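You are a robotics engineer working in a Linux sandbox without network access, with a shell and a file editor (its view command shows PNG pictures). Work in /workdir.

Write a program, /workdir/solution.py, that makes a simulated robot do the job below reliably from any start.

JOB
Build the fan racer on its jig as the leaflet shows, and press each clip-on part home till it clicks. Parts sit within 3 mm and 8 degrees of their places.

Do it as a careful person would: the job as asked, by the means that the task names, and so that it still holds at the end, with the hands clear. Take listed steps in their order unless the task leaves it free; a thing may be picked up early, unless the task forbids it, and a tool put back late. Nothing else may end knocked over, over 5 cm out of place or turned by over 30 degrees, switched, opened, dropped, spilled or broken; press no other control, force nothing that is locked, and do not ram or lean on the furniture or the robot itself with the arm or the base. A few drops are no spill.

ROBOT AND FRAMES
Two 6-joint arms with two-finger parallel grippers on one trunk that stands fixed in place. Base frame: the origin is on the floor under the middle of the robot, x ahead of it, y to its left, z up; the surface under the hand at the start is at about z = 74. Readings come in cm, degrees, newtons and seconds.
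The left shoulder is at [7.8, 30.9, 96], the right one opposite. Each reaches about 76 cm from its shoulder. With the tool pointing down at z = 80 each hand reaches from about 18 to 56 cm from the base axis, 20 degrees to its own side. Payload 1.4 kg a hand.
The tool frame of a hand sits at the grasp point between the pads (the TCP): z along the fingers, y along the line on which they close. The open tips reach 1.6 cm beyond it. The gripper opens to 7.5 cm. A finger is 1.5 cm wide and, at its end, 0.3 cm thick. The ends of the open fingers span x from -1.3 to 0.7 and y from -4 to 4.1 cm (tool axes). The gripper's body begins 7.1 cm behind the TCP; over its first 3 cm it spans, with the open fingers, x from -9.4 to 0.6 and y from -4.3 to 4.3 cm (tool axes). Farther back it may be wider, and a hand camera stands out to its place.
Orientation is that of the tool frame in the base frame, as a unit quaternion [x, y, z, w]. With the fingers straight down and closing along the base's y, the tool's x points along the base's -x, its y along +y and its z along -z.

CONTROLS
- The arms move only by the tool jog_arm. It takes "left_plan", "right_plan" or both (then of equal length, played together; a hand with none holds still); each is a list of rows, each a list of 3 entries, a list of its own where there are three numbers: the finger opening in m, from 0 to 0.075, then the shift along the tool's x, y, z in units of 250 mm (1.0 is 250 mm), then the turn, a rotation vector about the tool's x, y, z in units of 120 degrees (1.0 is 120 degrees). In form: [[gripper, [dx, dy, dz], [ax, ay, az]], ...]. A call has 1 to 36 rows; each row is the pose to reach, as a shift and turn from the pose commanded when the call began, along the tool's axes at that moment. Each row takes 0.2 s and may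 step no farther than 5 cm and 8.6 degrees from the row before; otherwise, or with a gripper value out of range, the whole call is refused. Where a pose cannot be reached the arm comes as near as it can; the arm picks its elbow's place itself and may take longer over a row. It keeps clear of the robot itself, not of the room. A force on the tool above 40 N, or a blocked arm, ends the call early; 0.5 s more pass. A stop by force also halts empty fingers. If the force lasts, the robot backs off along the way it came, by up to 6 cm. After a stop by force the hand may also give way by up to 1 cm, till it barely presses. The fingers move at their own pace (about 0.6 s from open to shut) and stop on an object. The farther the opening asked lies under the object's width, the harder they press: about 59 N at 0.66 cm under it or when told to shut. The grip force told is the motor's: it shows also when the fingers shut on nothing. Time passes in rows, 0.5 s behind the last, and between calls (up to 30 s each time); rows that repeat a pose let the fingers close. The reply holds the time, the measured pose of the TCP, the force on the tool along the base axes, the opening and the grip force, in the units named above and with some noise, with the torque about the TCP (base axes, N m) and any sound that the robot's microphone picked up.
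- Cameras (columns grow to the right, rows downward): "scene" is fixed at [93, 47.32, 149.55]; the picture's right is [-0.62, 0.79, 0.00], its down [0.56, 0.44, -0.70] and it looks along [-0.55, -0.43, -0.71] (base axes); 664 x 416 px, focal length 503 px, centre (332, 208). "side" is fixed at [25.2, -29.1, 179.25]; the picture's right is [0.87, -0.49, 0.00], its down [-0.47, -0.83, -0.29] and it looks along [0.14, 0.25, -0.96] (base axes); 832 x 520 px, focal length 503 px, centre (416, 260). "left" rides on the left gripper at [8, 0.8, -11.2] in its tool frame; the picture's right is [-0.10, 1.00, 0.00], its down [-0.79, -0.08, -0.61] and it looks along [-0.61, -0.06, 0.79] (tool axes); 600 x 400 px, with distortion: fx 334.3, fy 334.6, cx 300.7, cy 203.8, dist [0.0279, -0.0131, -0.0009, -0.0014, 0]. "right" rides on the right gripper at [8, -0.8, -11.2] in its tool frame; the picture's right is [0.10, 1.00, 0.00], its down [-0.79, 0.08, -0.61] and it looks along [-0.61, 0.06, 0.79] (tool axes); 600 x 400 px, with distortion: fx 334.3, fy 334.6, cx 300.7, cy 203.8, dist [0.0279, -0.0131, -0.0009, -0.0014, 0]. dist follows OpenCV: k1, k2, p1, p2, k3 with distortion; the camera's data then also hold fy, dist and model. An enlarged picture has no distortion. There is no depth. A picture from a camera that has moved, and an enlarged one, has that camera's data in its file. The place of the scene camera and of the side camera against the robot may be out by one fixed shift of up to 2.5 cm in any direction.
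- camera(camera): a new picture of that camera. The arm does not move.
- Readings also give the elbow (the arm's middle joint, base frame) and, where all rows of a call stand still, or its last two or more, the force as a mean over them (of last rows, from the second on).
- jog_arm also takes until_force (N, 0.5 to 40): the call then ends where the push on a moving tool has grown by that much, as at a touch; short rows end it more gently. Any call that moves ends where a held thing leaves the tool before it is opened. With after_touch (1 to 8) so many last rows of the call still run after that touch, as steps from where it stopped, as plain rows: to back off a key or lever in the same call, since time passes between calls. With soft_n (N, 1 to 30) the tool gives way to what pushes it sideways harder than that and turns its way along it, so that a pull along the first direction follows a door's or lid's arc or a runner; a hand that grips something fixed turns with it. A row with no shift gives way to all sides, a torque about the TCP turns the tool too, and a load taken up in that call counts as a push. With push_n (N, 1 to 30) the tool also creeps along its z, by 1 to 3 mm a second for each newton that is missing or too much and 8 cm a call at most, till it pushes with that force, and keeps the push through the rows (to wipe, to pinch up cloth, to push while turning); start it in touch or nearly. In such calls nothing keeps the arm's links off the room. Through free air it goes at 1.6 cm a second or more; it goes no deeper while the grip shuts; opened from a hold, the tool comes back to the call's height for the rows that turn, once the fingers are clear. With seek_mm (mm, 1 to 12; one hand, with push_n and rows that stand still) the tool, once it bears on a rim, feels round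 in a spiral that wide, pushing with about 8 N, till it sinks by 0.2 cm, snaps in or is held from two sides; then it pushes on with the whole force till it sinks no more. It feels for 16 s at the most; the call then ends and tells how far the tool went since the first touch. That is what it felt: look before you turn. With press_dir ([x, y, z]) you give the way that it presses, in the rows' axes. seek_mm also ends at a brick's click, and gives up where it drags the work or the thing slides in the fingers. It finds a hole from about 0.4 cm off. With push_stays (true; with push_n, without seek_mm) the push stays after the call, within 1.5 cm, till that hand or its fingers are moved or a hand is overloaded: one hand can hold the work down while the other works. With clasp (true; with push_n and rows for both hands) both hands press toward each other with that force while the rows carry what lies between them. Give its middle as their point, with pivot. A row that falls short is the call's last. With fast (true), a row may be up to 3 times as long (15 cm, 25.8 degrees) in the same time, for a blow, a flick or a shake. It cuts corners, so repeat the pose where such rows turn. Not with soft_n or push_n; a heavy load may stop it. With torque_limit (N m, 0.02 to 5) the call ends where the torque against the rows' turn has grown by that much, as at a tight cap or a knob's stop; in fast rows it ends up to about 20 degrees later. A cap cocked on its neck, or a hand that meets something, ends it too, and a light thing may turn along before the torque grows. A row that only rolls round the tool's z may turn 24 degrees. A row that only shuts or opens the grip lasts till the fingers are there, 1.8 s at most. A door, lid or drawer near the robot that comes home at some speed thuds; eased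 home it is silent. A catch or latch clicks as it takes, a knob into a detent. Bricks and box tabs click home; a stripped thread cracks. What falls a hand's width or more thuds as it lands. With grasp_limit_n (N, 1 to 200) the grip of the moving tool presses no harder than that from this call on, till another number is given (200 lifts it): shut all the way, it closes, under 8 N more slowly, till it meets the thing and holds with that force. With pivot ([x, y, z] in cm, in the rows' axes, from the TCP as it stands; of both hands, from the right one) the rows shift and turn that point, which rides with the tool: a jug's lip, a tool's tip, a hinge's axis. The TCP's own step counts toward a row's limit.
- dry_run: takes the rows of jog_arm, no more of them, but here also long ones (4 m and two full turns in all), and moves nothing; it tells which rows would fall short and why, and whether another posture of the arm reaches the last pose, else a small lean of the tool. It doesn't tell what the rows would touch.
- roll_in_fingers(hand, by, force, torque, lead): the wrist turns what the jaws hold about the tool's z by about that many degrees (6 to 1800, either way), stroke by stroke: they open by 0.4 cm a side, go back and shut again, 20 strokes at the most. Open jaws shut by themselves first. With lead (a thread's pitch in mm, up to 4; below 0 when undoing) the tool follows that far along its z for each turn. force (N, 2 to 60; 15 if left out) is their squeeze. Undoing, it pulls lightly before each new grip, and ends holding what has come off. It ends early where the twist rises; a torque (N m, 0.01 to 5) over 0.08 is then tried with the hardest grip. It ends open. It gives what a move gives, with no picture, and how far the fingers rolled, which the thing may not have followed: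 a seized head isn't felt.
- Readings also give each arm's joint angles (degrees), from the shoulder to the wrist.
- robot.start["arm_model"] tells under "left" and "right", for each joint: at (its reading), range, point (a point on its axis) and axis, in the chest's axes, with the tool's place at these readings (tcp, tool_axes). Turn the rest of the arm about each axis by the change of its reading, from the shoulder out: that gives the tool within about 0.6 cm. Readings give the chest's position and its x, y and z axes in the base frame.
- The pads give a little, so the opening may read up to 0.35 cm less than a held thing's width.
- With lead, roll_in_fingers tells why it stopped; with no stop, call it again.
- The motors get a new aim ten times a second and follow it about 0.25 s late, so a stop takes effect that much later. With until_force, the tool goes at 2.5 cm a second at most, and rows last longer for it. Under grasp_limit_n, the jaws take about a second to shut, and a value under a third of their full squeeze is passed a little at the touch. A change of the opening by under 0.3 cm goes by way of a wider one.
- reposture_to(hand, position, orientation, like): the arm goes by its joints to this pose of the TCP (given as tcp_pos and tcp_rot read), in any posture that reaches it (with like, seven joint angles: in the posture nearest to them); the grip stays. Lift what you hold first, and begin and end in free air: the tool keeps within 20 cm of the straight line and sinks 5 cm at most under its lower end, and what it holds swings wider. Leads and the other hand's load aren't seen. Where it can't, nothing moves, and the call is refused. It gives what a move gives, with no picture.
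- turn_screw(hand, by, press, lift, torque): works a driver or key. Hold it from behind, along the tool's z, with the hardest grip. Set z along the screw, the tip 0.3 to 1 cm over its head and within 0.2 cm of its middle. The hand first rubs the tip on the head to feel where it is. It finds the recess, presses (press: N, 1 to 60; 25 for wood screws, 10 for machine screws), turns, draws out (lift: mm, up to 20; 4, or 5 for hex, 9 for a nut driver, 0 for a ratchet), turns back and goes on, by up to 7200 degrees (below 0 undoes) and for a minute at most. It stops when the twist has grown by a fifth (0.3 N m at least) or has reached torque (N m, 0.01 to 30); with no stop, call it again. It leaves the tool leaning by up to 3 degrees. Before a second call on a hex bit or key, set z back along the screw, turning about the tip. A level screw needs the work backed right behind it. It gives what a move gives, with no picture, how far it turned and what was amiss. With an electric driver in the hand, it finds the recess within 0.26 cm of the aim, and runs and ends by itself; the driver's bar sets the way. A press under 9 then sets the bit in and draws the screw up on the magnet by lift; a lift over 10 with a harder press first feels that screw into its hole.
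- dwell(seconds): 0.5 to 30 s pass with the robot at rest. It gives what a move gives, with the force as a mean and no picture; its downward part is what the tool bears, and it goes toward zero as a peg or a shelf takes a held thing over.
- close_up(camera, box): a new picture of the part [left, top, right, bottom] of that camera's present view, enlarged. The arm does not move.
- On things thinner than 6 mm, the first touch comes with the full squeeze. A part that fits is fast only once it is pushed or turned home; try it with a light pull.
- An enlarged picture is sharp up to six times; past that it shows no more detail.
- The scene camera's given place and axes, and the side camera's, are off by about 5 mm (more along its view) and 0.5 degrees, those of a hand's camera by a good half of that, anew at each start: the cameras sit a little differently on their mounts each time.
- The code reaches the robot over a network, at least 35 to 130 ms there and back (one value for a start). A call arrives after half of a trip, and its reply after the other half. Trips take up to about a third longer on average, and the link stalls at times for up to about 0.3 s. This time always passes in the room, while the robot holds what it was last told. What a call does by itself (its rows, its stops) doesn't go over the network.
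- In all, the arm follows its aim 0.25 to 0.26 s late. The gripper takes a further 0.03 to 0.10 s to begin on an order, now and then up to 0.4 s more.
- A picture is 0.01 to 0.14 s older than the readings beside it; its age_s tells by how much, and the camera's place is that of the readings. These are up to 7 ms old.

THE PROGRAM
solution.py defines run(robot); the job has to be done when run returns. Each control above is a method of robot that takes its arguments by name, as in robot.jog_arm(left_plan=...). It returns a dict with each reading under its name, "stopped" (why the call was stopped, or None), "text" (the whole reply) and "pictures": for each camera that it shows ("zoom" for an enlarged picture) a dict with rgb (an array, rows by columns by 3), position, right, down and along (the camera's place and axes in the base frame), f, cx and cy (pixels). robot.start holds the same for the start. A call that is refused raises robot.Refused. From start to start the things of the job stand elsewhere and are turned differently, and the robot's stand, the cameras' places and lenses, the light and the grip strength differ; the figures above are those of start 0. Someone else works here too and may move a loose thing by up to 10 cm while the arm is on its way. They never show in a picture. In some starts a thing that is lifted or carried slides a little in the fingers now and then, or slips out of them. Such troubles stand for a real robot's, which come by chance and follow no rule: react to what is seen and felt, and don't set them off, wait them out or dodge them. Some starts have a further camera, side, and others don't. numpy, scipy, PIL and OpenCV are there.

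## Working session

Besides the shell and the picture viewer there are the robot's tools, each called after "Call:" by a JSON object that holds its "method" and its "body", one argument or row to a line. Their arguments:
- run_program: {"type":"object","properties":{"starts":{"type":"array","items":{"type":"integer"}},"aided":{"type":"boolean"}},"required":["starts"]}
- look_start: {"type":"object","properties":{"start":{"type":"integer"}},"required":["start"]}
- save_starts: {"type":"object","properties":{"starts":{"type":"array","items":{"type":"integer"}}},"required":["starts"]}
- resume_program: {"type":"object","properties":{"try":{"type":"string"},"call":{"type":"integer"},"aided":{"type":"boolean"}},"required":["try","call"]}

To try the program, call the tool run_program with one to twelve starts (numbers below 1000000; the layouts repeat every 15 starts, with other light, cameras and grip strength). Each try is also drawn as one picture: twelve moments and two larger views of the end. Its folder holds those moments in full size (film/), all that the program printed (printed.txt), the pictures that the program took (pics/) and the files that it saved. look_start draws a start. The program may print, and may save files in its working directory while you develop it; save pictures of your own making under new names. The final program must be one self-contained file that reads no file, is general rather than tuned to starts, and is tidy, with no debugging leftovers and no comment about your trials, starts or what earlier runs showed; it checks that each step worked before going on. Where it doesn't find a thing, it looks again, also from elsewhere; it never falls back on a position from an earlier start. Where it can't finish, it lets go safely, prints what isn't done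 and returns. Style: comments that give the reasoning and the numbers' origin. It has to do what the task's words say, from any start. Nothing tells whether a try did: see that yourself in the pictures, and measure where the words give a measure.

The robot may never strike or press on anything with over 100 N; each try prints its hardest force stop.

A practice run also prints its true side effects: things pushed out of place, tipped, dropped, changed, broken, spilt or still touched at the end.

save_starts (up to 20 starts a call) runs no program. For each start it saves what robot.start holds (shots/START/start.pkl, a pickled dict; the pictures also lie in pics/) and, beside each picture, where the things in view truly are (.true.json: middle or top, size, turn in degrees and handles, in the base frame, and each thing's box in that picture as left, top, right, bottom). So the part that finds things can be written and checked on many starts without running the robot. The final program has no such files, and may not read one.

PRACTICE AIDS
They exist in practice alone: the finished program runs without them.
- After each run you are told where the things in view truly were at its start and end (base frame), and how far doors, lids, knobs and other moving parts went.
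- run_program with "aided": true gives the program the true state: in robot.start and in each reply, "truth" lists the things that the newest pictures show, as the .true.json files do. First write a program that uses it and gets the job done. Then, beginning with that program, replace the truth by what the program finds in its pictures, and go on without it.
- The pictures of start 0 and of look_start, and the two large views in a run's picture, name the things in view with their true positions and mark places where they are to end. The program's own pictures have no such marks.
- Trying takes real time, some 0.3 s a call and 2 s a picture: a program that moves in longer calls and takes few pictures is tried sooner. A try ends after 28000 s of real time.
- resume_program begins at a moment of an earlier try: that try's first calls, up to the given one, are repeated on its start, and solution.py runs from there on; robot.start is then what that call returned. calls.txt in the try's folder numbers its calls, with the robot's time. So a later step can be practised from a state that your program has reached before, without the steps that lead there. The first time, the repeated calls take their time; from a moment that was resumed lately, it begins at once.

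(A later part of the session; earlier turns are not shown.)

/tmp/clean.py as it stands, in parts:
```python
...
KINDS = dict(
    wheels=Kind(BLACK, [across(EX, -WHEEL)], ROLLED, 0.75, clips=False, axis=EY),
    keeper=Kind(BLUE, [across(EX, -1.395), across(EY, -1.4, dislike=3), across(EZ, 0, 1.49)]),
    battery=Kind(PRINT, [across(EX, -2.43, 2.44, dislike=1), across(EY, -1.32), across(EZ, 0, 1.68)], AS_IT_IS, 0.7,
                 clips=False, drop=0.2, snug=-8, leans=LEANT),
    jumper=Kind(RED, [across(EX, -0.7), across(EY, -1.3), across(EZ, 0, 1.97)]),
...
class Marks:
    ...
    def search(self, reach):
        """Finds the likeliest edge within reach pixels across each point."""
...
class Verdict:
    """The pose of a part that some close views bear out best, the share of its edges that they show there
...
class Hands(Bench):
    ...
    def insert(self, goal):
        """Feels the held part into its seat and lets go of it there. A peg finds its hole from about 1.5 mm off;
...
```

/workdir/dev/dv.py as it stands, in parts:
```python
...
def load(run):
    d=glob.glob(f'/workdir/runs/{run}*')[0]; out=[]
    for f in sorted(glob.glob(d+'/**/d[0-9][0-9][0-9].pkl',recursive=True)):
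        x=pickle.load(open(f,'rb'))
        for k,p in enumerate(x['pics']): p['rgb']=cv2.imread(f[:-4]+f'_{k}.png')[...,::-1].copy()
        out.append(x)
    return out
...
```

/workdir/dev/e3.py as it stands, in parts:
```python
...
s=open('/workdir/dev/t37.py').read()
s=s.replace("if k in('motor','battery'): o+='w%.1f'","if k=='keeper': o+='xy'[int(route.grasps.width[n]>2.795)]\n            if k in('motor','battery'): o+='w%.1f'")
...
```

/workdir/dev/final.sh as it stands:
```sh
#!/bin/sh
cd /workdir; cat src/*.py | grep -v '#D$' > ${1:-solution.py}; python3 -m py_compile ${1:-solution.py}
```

```bash
cd /workdir && cat dev/w.py | head -30; python3 dev/w.py 034_start73 3 600 125 126 127 128 129 130; grep -n "MAT_Z\s*[,=]" src/*.py | head; grep -n -i -A12 "pylon" src/b_models.py | head -60; grep -n pylon src/b_parts.py
```

```text
import sys,glob,cv2
sys.path.insert(0,'/workdir/dev'); from mont import mont
a=sys.argv[1:]; d=f'/workdir/runs/{a[0]}'; cols,w=int(a[1]),int(a[2]); ims=[]
for x in a[3:]:
    n,k=(x.split('.')+['1'])[:2]; f=glob.glob(f'{d}/**/w{int(n):03d}_{k}.jpg',recursive=True) or glob.glob(f'{d}/**/w{int(n):03d}_0.jpg',recursive=True)
    ims.append(cv2.imread(f[0]))
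mont(ims,cols,w,w*2//3,labels=a[3:])
src/b_models.py:25:TABLE_Z, MAT_Z, PLATE_Z = 74.0, 75.2, 76.6
src/h_job.py:25:        level = min((MAT_Z, TABLE_Z), key=lambda z: abs(z - lowest))
115:def pylon_model():
116-    """The tray's front wall is the lower one, to let the motor's tabs pass."""
117-    pieces = [slab(1.8, 1.29, 0.25, (0, 1.15), ORANGE, 0.06, facets=2),
118-              box((-1.17, 1.17), (-0.84, 0.84), (1.05, 2.7), ORANGE, 0.08), box((-2.26, 2.26), (-1.74, 1.74), (2.63, 3.0), ORANGE)]
119-    for s, height in zip(BOTH, (3.3, 3.72)):
120-        pieces += [wall(s * 1.43, s, 0.31, (3.0, 4.0), 0, (-2.26, 2.26), ORANGE),
121-                   wall(s * 1.95, s, 0.31, (3.0, height), 1, (-1.43, 1.43), ORANGE, slope=0.2),
122-                   box((-1.22, 1.22), (s * 1.74, s * 2.1), (2.9, 3.25), ORANGE, trust=0.3)]
123-        pieces += [wall(t * 0.93, t, 0.29, (3.25, 4.0), 1, (s * 1.74, s * 2.1), ORANGE, 0.1) for t in BOTH]
124-    return pieces
125-
126-
127-def motor_model():
--
167:    jumper=jumper_model(), strap=bridge(0.8, 2.41, 2.15, 1.46, 1.8, BLACK), pylon=pylon_model(), motor=motor_model(),
168-    clamp=bridge(0.9, 2.1, 2.97, 1.76, 2.67, BLUE), propeller=propeller_model(), guard=guard_model(), fin=fin_model()).items()}
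169-# To the fingers, the motor's two tabs are one broad stub.
170-FELT_SHAPES = dict(SHAPES, motor=Shape(motor_model() + [lathe([(-2.48, 1.1), (-1.885, 1.1)], 0, (0, 0, 0), BRASS)]))
171-MAT_SHAPE, CHASSIS_SHAPE = Shape(mat_model()), Shape(chassis_model())
172-# The leaflet is an A3 sheet that leans back by 1 in 2. Its origin is the middle of its foot.
173-LEAFLET_SHAPE = Shape([prism([(0, 0), (13.4, 26.8), (14, 0)], 1, (-21, 21), ROOM, trust=0)])
174-MAT_LINES = np.array([[(x, -36, 0), (x, 36, 0)] for x in range(-15, 16, 5)] + [[(-15, y, 0), (15, y, 0)] for y in range(-35, 36, 5)], float)
175-CHASSIS_ON_MAT = shift(4.52, 0.02, PLATE_Z - MAT_Z) @ turn(EZ, -90)
176-
177-# A finger's sections from its tip back: z, the x of its slanting edge, and how far its inner and its
178-# outer face lie outside the opening. Its straight edge is at x = 0.6.
179-TIP = 1.6
64:    pylon=Kind(ORANGE, [across(EX, -2.26), across(EY, -2.1), across(EX, -1.8), across(EY, -1.29)], AS_IT_IS),
66:               clips=False, axis=EX, drop=0.3, snug=3, host="pylon", tabs=0.6),
67:    clamp=Kind(BLUE, [across(EX, -0.9), across(EY, -2.1)], drop=0.35, host="pylon"),
68:    propeller=Kind(PINK, [], turns(EZ, 3), 1.0, spins=turns(EZ, 36), host="pylon"),
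78:         ("pylon", shift(5.6, 0, 0)), ("motor", shift(5.6, 0, 3.0 + MOTOR_RADIUS)), ("clamp", shift(5.6, 0, 3.23)),
```

View /workdir/dev/v.png

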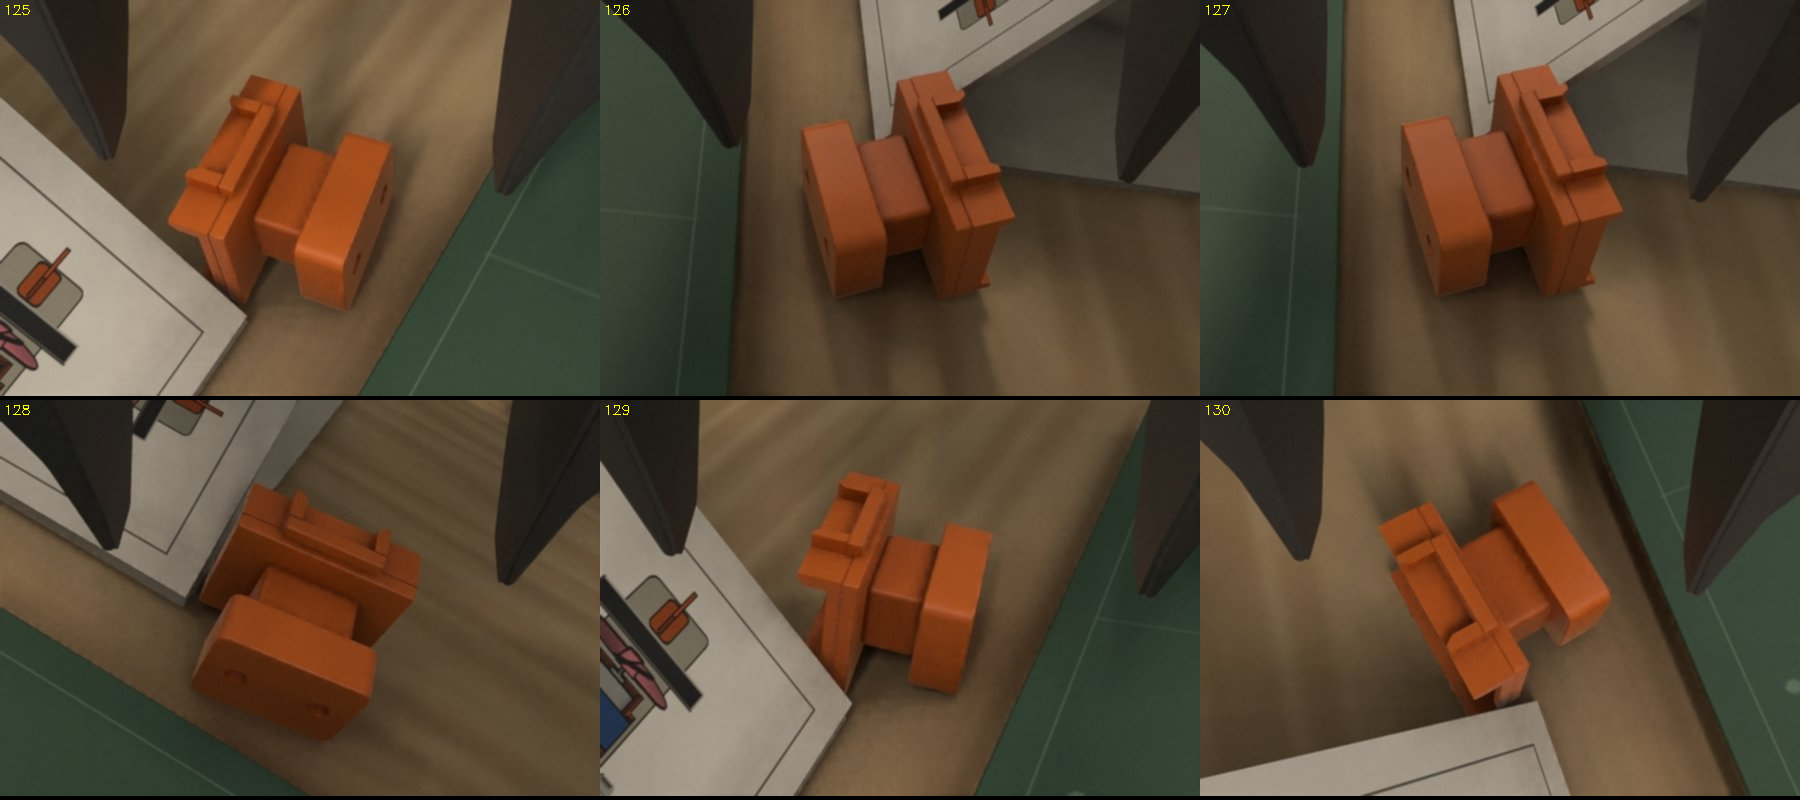

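```bash
cd /workdir && cat dev/dbg.py; ls runs/034_start73/pics | head -8; ls runs/034_start73/pics | wc -l; nproc; free -g | head -2; sed -n 250,270p src/f_find.py; cat src/b_parts.py; grep -n -i "pylon" runs/034_start73/printed.txt | head
```

```text
import pickle,traceback
np.set_printoptions(suppress=True,precision=2,linewidth=170)
def _draw(view,fit):
    im=np.ascontiguousarray(np.clip(view.rgb[...,::-1],0,255).astype(np.uint8))
    for m in (fit.marks if fit else []):
        if m.view is view:
            px=view.pixels(apply(m.thing.node.T,m.points))
            for p,a in zip(px,m.agreed):
                c=(0,255,0) if a>.4 else (0,255,255) if a>.1 else (0,0,255)
                cv2.circle(im,tuple(int(v) for v in np.round((p-.5)*8)),5,c,-1,cv2.LINE_AA,3)
    return np.ascontiguousarray(im[::-1,::-1]) if view.hand is not None else im
def _watch(self,fit,views,first=0):
    self.shots+=not first
    for k,v in enumerate(views): cv2.imwrite(f'w{self.shots:03d}_{k+first}.jpg',_draw(v,fit),[cv2.IMWRITE_JPEG_QUALITY,85])
def LOG(*a,**k):
    with open('log.txt','a') as f: print(*a,file=f,**k)
Bench.watch,Bench.shots,Bench.log=_watch,0,staticmethod(LOG)
Bench.show=lambda self,g:"%.1f,%.1f,%.1f° %.2f,%.2f,%.2f"%(*deg(g[:3]),*g[3:])
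_run=run
def run(robot):
    try: _run(robot)
    except Exception: LOG(traceback.format_exc()); print(traceback.format_exc()[-300:])
    LOG('END cpu',time.process_time())
# ---- dev abort
class Abort(BaseException): pass
LIMIT=[3100]
_getattr=Listener.__getattr__
def _ga(self,control):
    f=_getattr(self,control)
    def call(**a):
        r=f(**a)
        if 'truth' in r: TRUTH[:]=r['truth']
        if r.get('time',0)>LIMIT[0]: raise Abort()
        return r
    return call
TRUTH=[]
Listener.__getattr__=_ga
_run2=run
def run(robot):
    try: _run2(robot)
    except Abort: LOG('ABORT'); print('abort')
def truth(self,*names):
    out=[]
    for t in TRUTH:
        if any(n in t['name'] for n in names):
            out.append("%s %.2f,%.2f,%.2f t%s y%s"%(t['name'].split()[-1],*apply(inv(self.car),t['centre']),t['tilt'],t['yaw']))
    LOG(' TRUE',*out,sep=' | ')
def truth(self,*names):
    out=[]
    for t in TRUTH:
        p=apply(inv(self.car),t['centre'])
        if any(n in t['name'] for n in names) and abs(p[1])<6 and abs(p[0])<17:
            out.append("%s %.2f,%.2f,%.2f t%s y%s"%(t['name'].split()[-1][:4],*p,t['tilt'],t['yaw']))
    if out: LOG(' TRUE',*out,sep=' | ')
_accept=Job.accept
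def _acc(self,part,step):
    r=_accept(self,part,step); truth(self,*((part.kind[:5],) if not 10<step<14 else ('pylon','motor','clamp','prop'))); return r
Job.accept=_acc
# ---- record
class Recorder:
    def __init__(s,robot):
        s.robot,s.start,s.Refused=robot,robot.start,robot.Refused
        s.put(dict(robot.start))
    def put(s,x):
        with open('rec.pkl','ab') as f: pickle.dump(x,f)
    def __getattr__(s,control):
        def call(**a):
            try: r=getattr(s.robot,control)(**a)
            except s.Refused:
                s.put((control,a,None)); raise
            try:
                k=dict(r); k['pictures']={n:{**p,'rgb':int(p['rgb'].sum())} for n,p in (r.get('pictures') or {}).items()}
                s.put((control,a,k))
            except Exception: pass
            return r
        return call
_run3=run
def run(robot):
    try: robot=Recorder(robot)
    except Exception: LOG(traceback.format_exc())
    _run3(robot)
000_left.json
000_left.png
000_right.json
000_right.png
000_scene.json
000_scene.png
000_side.json
000_side.png
700
2
               total        used        free      shared  buff/cache   available
Mem:               3           0           3           0           0           3
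        return sorted(tried, key=lambda t: -t.score)


def identify(clues, places, kinds, ground, rng, shunned=()):
    """Finds as many as it can of some parts among a grid of places, as pairs of kind and pose. Parts of one
    colour vie for the patches: the pairing that explains most wins. Shunned are pairs of a kind and a point."""
    kinds, found, least = list(kinds), [], 0.1
    while kinds:
        seen = {paint: patches(clues, places, paint) for paint in {KINDS[kind].paint for kind in kinds}}
        searches = [(kind, Search(kind, clues, patch, ground, rng)) for kind in dict.fromkeys(kinds) for patch in seen[KINDS[kind].paint]]
        taken, waiting = [], set()
        for kind, search in sorted(searches, key=lambda pair: -pair[1].merit):
            if search.share < least or kind not in kinds or kind in waiting:
                continue
            shape, T = search.shape, search.kind.righted(search.poses[0])
            centre = apply(T, shape.middle)
            if any(kind == other and norm(centre - point) < 2.5 for other, point in shunned):
                continue
            if any(norm(centre - point) < 0.7 * (shape.radius + radius) for point, radius in taken):
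                waiting.add(kind)       # it is tried again without what has been explained
                continue


def across(axis, low, high=None, slack=0.035, dislike=0):
    """A pair of faces to pinch: a frame whose z is the axis across them, their heights in it, how far
    a spot may lie from these to count as a part of them, and what speaks against them."""
    return pose(aligning(unit(axis), EZ)), low, -low if high is None else high, slack, dislike


def turns(axis, count):
    return np.array([turn(axis, 360 * k / count) for k in range(count)])


class Kind:
    """What is to be known about one kind of part.

    pinches: its pairs of faces; alike: the turns that leave it looking the same; lead: how far over its
    seat it first meets the car; axis: the one that it is round about; spins: the turns that its seat leaves
    free; drop: how far over its seat it may be let go; snug: the force along its x that slides it off the
    rim of its bay and against the other wall; host: the part that it sits on; tabs: how much of its
    width a finger may slip past; leans: the ways it may be held as it goes in."""

    def __init__(self, paint, pinches, alike=turns(EZ, 2), lead=0.8, clips=True, axis=None, spins=None, drop=0.0, snug=0,
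                 host=None, tabs=0.0, leans=turns(EZ, 1)):
        self.paint, self.pinches, self.alike, self.lead, self.clips, self.axis = paint, pinches, alike, lead, clips, axis
        self.spins, self.drop, self.snug = alike if spins is None else spins, drop, snug
        self.host, self.tabs, self.leans = host, tabs, leans

    def righted(self, T):
        """A round part's pose, rolled till its z is uppermost."""
        if self.axis is None or self.axis[2]:
            return T
        up = T[2, :3] - self.axis * (T[2, :3] @ self.axis)
        return T @ turn(self.axis, deg(np.arctan2(np.cross(EZ, up) @ self.axis, up[2])))

    def rolled_as(self, T, other):
        """A round part's pose, rolled as it is in another one; the pictures don't tell."""
        return T if self.axis is None else pose(aligning(other[:3, :3] @ self.axis, T[:3, :3] @ self.axis) @ other[:3, :3], T[:3, 3])

    def off(self, A, B):
        """How far the pose A is from the nearest look-alike of B, in cm and degrees."""
        between = (inv(A) @ B @ self.alike)[:, :3, :3]
        cosine = (np.trace(between, axis1=1, axis2=2) - 1) / 2 if self.axis is None else between @ self.axis @ self.axis
        return norm(A[:3, 3] - B[:3, 3]), deg(np.arccos(np.clip(cosine.max(), -1, 1)))

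    def same(self, A, B):
        cm, degrees = self.off(A, B)
        return cm < 0.6 and degrees < 25


AS_IT_IS = turns(EZ, 1)
ROLLED = np.array([yaw @ turn(EY, roll) for yaw in turns(EZ, 2) for roll in (0, -20, 20, -40, 40)])
# Leant by 6 degrees the battery still fits its bay, and the arm reaches 2.5 cm farther.
LEANT = np.array([shift(0, 0.04 * s, 0.14 * abs(s)) @ turn(EX, 6 * s) for s in (0, -1, 1)])
# Disliked are the pinches that leave a finger next to no room at the seat, as between the keeper and a tyre.
KINDS = dict(
    wheels=Kind(BLACK, [across(EX, -WHEEL)], ROLLED, 0.75, clips=False, axis=EY),
    keeper=Kind(BLUE, [across(EX, -1.395), across(EY, -1.4, dislike=3), across(EZ, 0, 1.49)]),
    battery=Kind(PRINT, [across(EX, -2.43, 2.44, dislike=1), across(EY, -1.32), across(EZ, 0, 1.68)], AS_IT_IS, 0.7,
                 clips=False, drop=0.2, snug=-8, leans=LEANT),
    jumper=Kind(RED, [across(EX, -0.7), across(EY, -1.3), across(EZ, 0, 1.97)]),
    strap=Kind(BLACK, [across(EX, -0.8), across(EY, -2.41)]),
    bumper=Kind(ORANGE, [across(EX, -1.2), across(EY, -2.89), across(EZ, 0, 1.25)]),
    lamp=Kind(YELLOW, [across(EX, -0.75, slack=0.05)], turns(EZ, 20), 0.75, axis=EZ, host="bumper"),
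    pylon=Kind(ORANGE, [across(EX, -2.26), across(EY, -2.1), across(EX, -1.8), across(EY, -1.29)], AS_IT_IS),
    motor=Kind(STEEL, [across(EY, -MOTOR_RADIUS), across(EX, -2.48, 1.885, dislike=3)], AS_IT_IS, 1.0,
               clips=False, axis=EX, drop=0.3, snug=3, host="pylon", tabs=0.6),
    clamp=Kind(BLUE, [across(EX, -0.9), across(EY, -2.1)], drop=0.35, host="pylon"),
    propeller=Kind(PINK, [], turns(EZ, 3), 1.0, spins=turns(EZ, 36), host="pylon"),
    fin=Kind(ORANGE, [across(EX, -1.06), across(EY, -0.1), across(EY, -0.8), across(EX, -0.9, 2.38)], AS_IT_IS),
    guard=Kind(BLACK, [across(EX, -0.59)], AS_IT_IS))

# The leaflet's steps in their order: each part with its seat on the chassis. The far lamp goes on before
# the near one, over which the fingers pass, and the fin before the guard, which would be in their way.
STEPS = [("wheels", shift(AXLES[0], 0, 0.6)), ("wheels", shift(AXLES[1], 0, 0.6)),
         ("keeper", shift(AXLES[0], 0, 0)), ("keeper", shift(AXLES[1], 0, 0)),
         ("battery", shift(-4.52, 0, 0)), ("jumper", shift(-0.7, 0, 0)), ("strap", shift(-4.5, 0, 0)),
         ("bumper", shift(-12.4, 0, 0)), ("lamp", shift(-12.4, 1.9, 1.25)), ("lamp", shift(-12.4, -1.9, 1.25)),
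         ("pylon", shift(5.6, 0, 0)), ("motor", shift(5.6, 0, 3.0 + MOTOR_RADIUS)), ("clamp", shift(5.6, 0, 3.23)),
         ("propeller", shift(7.95, 0, 3.0 + MOTOR_RADIUS) @ turn(EY, 90)),
         ("fin", shift(11.85, 0, 0)), ("guard", shift(10, 0, 0))]
1:Not fitted: pylon, motor, clamp, propeller, fin, guard
2:7 of 7 fitted clips are home. The last mishap: no pylon is to be found
```

Call:
{"method": "save_starts", "body": {
  "starts": [73,88,103,118]
}}

```text
shots/73: start.pkl, pics/000_scene.true.json, pics/000_right.true.json, pics/000_left.true.json, pics/000_side.true.json
shots/88: start.pkl, pics/000_scene.true.json, pics/000_right.true.json, pics/000_left.true.json, pics/000_side.true.json
shots/103: start.pkl, pics/000_scene.true.json, pics/000_right.true.json, pics/000_left.true.json, pics/000_side.true.json
shots/118: start.pkl, pics/000_scene.true.json, pics/000_right.true.json, pics/000_left.true.json, pics/000_side.true.json
```

```bash
cd /workdir && cat > dev/replay.py <<'EOF'
"""python3 dev/replay.py FILE RUN : replays a recorded try against a program and reports the first differing call."""
import sys,pickle,glob,time,numpy as np,cv2,re,os
class Refused(Exception): pass
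class Differs(BaseException): pass
def same(a,b):
    if isinstance(a,dict): return a.keys()==b.keys() and all(same(a[k],b[k]) for k in a)
    if isinstance(a,(str,bool)) or a is None: return a==b
    if isinstance(a,(list,tuple,np.ndarray)): return len(a)==len(b) and all(same(x,y) for x,y in zip(a,b))
    return abs(a-b)<1e-4
class Fake:
    Refused=Refused
    def __init__(s,run):
        d=f'/workdir/runs/{run}'; s.f=open(d+'/rec.pkl','rb'); s.start=pickle.load(s.f); s.n=0
        s.zooms=sorted(glob.glob(d+'/pics/*_zoom.png'),key=lambda p:int(os.path.basename(p).split('_')[0]))
    def __getattr__(s,control):
        if control.startswith('_'): raise AttributeError(control)
        def call(**a):
            try: c,b,r=pickle.load(s.f)
            except EOFError: raise Differs(f'call {s.n}: record ends')
            s.n+=1
            if c!=control or not same(a,b): raise Differs(f'call {s.n}: {control} vs {c} {str(a)[:150]} {str(b)[:150]}')
            if r is None: raise Refused()
            if c=='close_up':
                im=np.ascontiguousarray(cv2.imread(s.zooms.pop(0))[...,::-1]); assert int(im.sum())==r['pictures']['zoom']['rgb']
                r['pictures']['zoom']['rgb']=im
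            return r
        return call
    def rest(s):
        n=0
        try:
            while True: pickle.load(s.f); n+=1
        except EOFError: return n
if __name__=='__main__':
    g={'__name__':'sol'}; exec(compile(open(sys.argv[1]).read(),sys.argv[1],'exec'),g)
    for run in sys.argv[2:]:
        r=Fake(run); t=time.time()
        try: g['run'](r); print(run,'SAME',r.n,'calls, left',r.rest(),f'{time.time()-t:.0f}s',flush=True)
        except Differs as e: print(run,'DIFFERS',e,f'{time.time()-t:.0f}s',flush=True)
EOF
dev/final.sh /tmp/clean0.py
cat > dev/cap.py <<'EOF'
import sys,pickle; sys.path.insert(0,'/tmp'); sys.path.insert(0,'/workdir/dev')
import clean0 as S, replay
V=S.Verdict.__init__; n=[0]
def init(self,search,views,others,misfits):
    if search.kind is S.KINDS['pylon']:
        j=search.judges; search.judges=None
        pickle.dump((search,views,others,misfits),open(f'/tmp/cap{n[0]}.pkl','wb')); search.judges=j; n[0]+=1
    V(self,search,views,others,misfits)
    if search.kind is S.KINDS['pylon']: print(n[0]-1,self.support,self.margin,search.share,len(views),flush=True)
S.Verdict.__init__=init
try: S.run(replay.Fake('034_start73'))
except replay.Differs as e: print(e)
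EOF
(OMP_NUM_THREADS=1 OPENBLAS_NUM_THREADS=1 python3 dev/cap.py > /tmp/cap.log 2>&1 &) ; for s in 73 88 103 118; do python3 - <<EOF
import json,glob
seen={}
for f in glob.glob('shots/$s/pics/*.true.json'):
    d=json.load(open(f)); d=d if isinstance(d,list) else d.get('things',d)
    for t in d:
        if 'pylon' in t['name']: seen[t['name']]={k:t[k] for k in t if k in('centre','tilt','yaw')}
print($s,seen)
EOF
done; sed -n 1,140p src/e_plan.py
```

```text
73 {'motor pylon': {'centre': [65.3, -29.1, 75.8], 'yaw': -78.0, 'tilt': 74}}
88 {'motor pylon': {'centre': [65.3, -29.1, 75.8], 'yaw': -78.0, 'tilt': 74}}
103 {'motor pylon': {'centre': [65.3, -29.1, 75.8], 'yaw': -78.0, 'tilt': 74}}
118 {'motor pylon': {'centre': [65.3, -29.1, 75.8], 'yaw': -78.0, 'tilt': 74}}

# ---------------------------------------------------------------------------------------------
# Planning: where there is room for the gripper, and how a part gets from where it lies to its seat.
# ---------------------------------------------------------------------------------------------
def finger_points():
    """Points on the fingers' edges and faces at an opening of 0, and how much of a further opening each
    goes along with. Near the tips they lie so close that no wall of the kit passes between them. A finger's
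    hollow back is taken as filled."""
    points = []
    for depth in (0, 0.25, 0.5, 0.8, 1.1, 1.4, 1.8, 2.2, 2.7, 3.2, 3.8, 4.4, 5.1, 5.8, 6.6):
        back, inner, outer = (np.interp(depth, TIP - FINGER[::step, 0], FINGER[::step, k]) for k, step in ((1, 1), (2, 1), (3, 2)))
        points += [(x, inner, TIP - depth, 0) for x in np.linspace(back, 0.6, 2 if depth else 4)]
        points += [(x, outer, TIP - depth, 1) for x in np.linspace(back, 0.6, 3 if depth else 4)]
        points += [(x, 0.7 * outer, TIP - depth, 0.2) for x in np.linspace(back, 0.6, 2 if depth else 4) if depth < 1]
    points = np.vstack([np.array(points) * (1, s, 1, 1) for s in BOTH])
    return points[:, :3], points[:, 3]


def bulk_points():
    """Points on the gripper's body, the wrist behind it, and the camera with its rod."""
    body = [(x, y, z) for x, y, z in product(np.linspace(-9.4, 0.7, 7), np.linspace(-4.8, 4.8, 7), (-6.9, -9, -11))
            if z > -7 or x in (-9.4, 0.7) or abs(y) > 4.7]
    wrist = [(4.5 * np.cos(a) - WRIST_TO_TCP[0], 4.5 * np.sin(a), z) for a in np.arange(10) * np.pi / 5 for z in (-14, -17, -21)]
    camera = [(8.3 + x, y, z - 11.5) for x, z in ((1.5, 0), (0, 1.5), (-1.5, 0), (0, -1.5)) for y in (-1.8, 0, 1.8)]
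    return np.array(body + wrist + camera + [(x, 0, -11) for x in (2, 3.5, 5)])


FINGER_POINTS, OUTER = finger_points()
BULK_POINTS = bulk_points()
SIGHT_POINTS = np.linspace((1.5, 0, -1), (7, 0, -9.5), 16)       # from near the fingertips to the camera, whose view is to be free


class Space:
    """A map of the heights of some things in hundredths of a cm, kept once for each of some margins around them."""
    CELL, XS, YS = 0.1, np.arange(5, 90, 0.1), np.arange(-66, 66, 0.1)
    MARGINS = np.array([0, 0.1, 0.2, 0.3, 0.5, 0.9, 2.0])

    def __init__(self, solids):
        top = np.zeros((len(self.XS), len(self.YS)), np.float32)
        for shape, T in solids:
            np.maximum(top, skyline(shape, T, self.XS, self.YS), out=top)
        self.layers = [np.round(100 * top).astype(np.int16)]
        for more in np.diff(self.MARGINS):
            disc = cv2.getStructuringElement(cv2.MORPH_ELLIPSE, (2 * round(more / self.CELL) + 1,) * 2)
            self.layers.append(cv2.dilate(self.layers[-1], disc) + np.int16(round(60 * more)))

    def cells(self, points):
        rows, columns = (np.clip((points[..., k] - line[0]) / self.CELL + 0.5, 0, len(line) - 1).astype(np.int32)
                         for k, line in enumerate((self.XS, self.YS)))
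        return rows * len(self.YS) + columns

    def height(self, points, layer=0):
        return self.layers[layer].take(self.cells(points)) / np.float32(100)

    def clearance(self, points, layer):
        """How high the lowest of each set of points is over that layer."""
        return (points[..., 2] - self.height(points, layer)).min(-1)

    def level(self, points, layers):
        """How many of these layers each set of points is above."""
        cells, left, count = self.cells(points), np.arange(len(points)), np.zeros(len(points), int)
        for layer in layers:
            left = left[(100 * points[left, :, 2] > self.layers[layer].take(cells[left])).all(-1)]
            count[left] += 1
        return count


def gripper_points(tools, widths, spare):
    """The points of the fingers, from where they hold to spare outside that, and of the bulk, at some tool poses."""
    tools = tools.astype(np.float32)
    fingers = np.tile(FINGER_POINTS.astype(np.float32), (len(tools), 1, 1))
    fingers[..., 1] += np.sign(FINGER_POINTS[:, 1]) * (np.reshape(widths, (-1, 1)) / 2 + spare * OUTER)
    return [p @ tools[:, :3, :3].swapaxes(1, 2) + tools[:, None, :3, 3] for p in (fingers, BULK_POINTS.astype(np.float32))]


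def stance_costs(arm, space, tools, widths, spare, away):
    """What speaks against each of some tool poses (inf where it can't be taken). The fingers must have room
    to open by spare, and the tool to stand off by away (in the world's axes)."""
    costs, widths = np.full(len(tools), np.inf), np.broadcast_to(widths, len(tools))
    chosen = np.flatnonzero(tools[:, 2, 2] < 0)
    off = tools[chosen].copy()
    off[:, :3, 3] += np.broadcast_to(away, (len(tools), 3))[chosen]
    joints, joints_off = arm.flex.angles(tools[chosen]), arm.flex.angles(off)
    joints, joints_off = (j - arm.flex.values[:6] for j in (joints, joints_off))
    left = np.minimum(leeway(joints), leeway(joints_off) + 2)
    wrist = tools[chosen, :3, 3] - tools[chosen, :3, :3] @ WRIST_TO_TCP
    fine = (left > 2) & (wrist[:, 1] * SIDES[arm.side] > -18)       # farther over, it would meet the other arm
    for T in arm.barred:
        fine &= (norm(tools[chosen, :3, 3] - T[:3, 3], axis=1) > 7) | ((tools[chosen, :3, :3] * T[:3, :3]).sum((1, 2)) < 2.95)
    near, room = fine & (tools[chosen, 0, 3] < 42), np.full(len(chosen), 20.0)
    room[near] = np.minimum(own_room(arm.side, joints[near]), own_room(arm.side, joints_off[near]))
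    fine &= room > 0.5
    chosen, left, elbow, room = chosen[fine], left[fine], joints[fine, 2], room[fine]
    # The pose may yet have to be corrected by some degrees, a stretched arm is hard to steer, a folded one
    # hard to get clear of the robot again, and a leaning tool gives its camera a grazing view.
    costs[chosen] = 1.5 * np.exp(-(left - 2) / 5) + 4 * np.exp(-(elbow - 35) / 11) + 8 * np.exp(-room / 1.5)
    costs[chosen] += 3 * (1 + tools[chosen, 2, 2]) + 4 * np.maximum(-tools[chosen, 2, 0] - 0.5, 0)
    for some in np.array_split(chosen, len(chosen) // 500 + 1):
        fingers, bulk = gripper_points(tools[some], widths[some], spare)
        costs[some] += np.array([np.inf, 7, 3.5, 1.5, 0.5, 0])[space.level(fingers, range(5))]
        costs[some] += np.array([np.inf, 4, 1, 0])[space.level(bulk, (4, 5, 6))]
        costs[some] += 5 * (space.clearance(SIGHT_POINTS @ tools[some, :3, :3].swapaxes(1, 2) + tools[some, None, :3, 3], 0) < 0)
    return costs


def pinch_grasps(pieces, frame, low, high, slack, dislike):
    """All grasps on the two faces of a part that lie at the heights low and high in some frame: for each
    the tool's pose in the part's frame, the middle of the pads' touch, the width, its weakness and its family."""
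    cell, corners = 0.1, apply(frame, pieces.hull)
    us, vs = (np.arange(c.min() - 2.45, c.max() + 2.5, cell) for c in corners.T[:2])
    top, bottom = skyline(pieces, frame, us, vs), -skyline(pieces, np.diag([1, 1, -1, 1]) @ frame, us, vs)
    faces = ((np.abs(top - high) < slack) & (np.abs(bottom - low) < slack)).astype(np.float32)
    blocked = ((top > high + 0.07) | (bottom < low - 0.07)).astype(np.float32)
    grid = np.stack(np.meshgrid(us, vs, indexing="ij"), -1)
    offsets = np.stack(np.mgrid[-70:71, -70:71], -1) * cell
    total = lambda image, mask: cv2.filter2D(image, -1, mask.astype(np.float32), borderType=cv2.BORDER_CONSTANT)
    found = []
    for angle, flip in product(rad(np.arange(0, 360, 6)), BOTH):
        z = np.array([np.cos(angle), np.sin(angle), 0])
        R = np.array([np.cross(flip * EZ, z), flip * EZ, z]).T
        x, depth = offsets @ R[:2, 0], -offsets @ z[:2]
        outline = lambda grown: (depth > -grown) & (x < 0.6 + grown) & (x > -0.58 - 0.9 * depth - 1.3 * grown)
        pad = (outline(-0.15) & (x > -0.9) & (depth < 2.6))[42:-42, 42:-42]
        count = total(faces, pad)
        good = (count > 3.5) & (total(blocked, outline(0.15)) + total(faces, outline(0) & (depth > 3.2)) < 0.5)
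        for step in range(2, 9):
            rows, columns = (step * k for k in np.nonzero(good[::step, ::step]))
            if len(rows) <= 70:
                break
        count = count[rows, columns]
        u, v, squares = (total(faces * np.float32(g), pad)[rows, columns] / count for g in (grid[..., 0], grid[..., 1], (grid ** 2).sum(-1)))
        # A wide patch of touch keeps the part from turning between the pads, and a large one forgives a miss.
        # One that lies only along the pads' rims may squirt the part away.
        weakness = 0.6 / np.sqrt(np.maximum(squares - u * u - v * v, 0.004)) + 0.4 / (cell * np.sqrt(count)) + dislike
        weakness += 4 * np.exp(-total(faces, pad & outline(-0.4)[42:-42, 42:-42])[rows, columns] / 3)
        for tip, middle, weak in zip(grid[rows, columns], zip(u, v), weakness):
            tool = pose(R, np.r_[tip, (low + high) / 2] - TIP * z)
            if ((corners - tool[:3, 3]) @ z).min() > -6:        # nothing reaches the gripper's body
                found.append((inv(frame) @ tool, apply(inv(frame), (*middle, (low + high) / 2)), high - low, weak, angle + 7 * flip + 20 * high))
    return found
```

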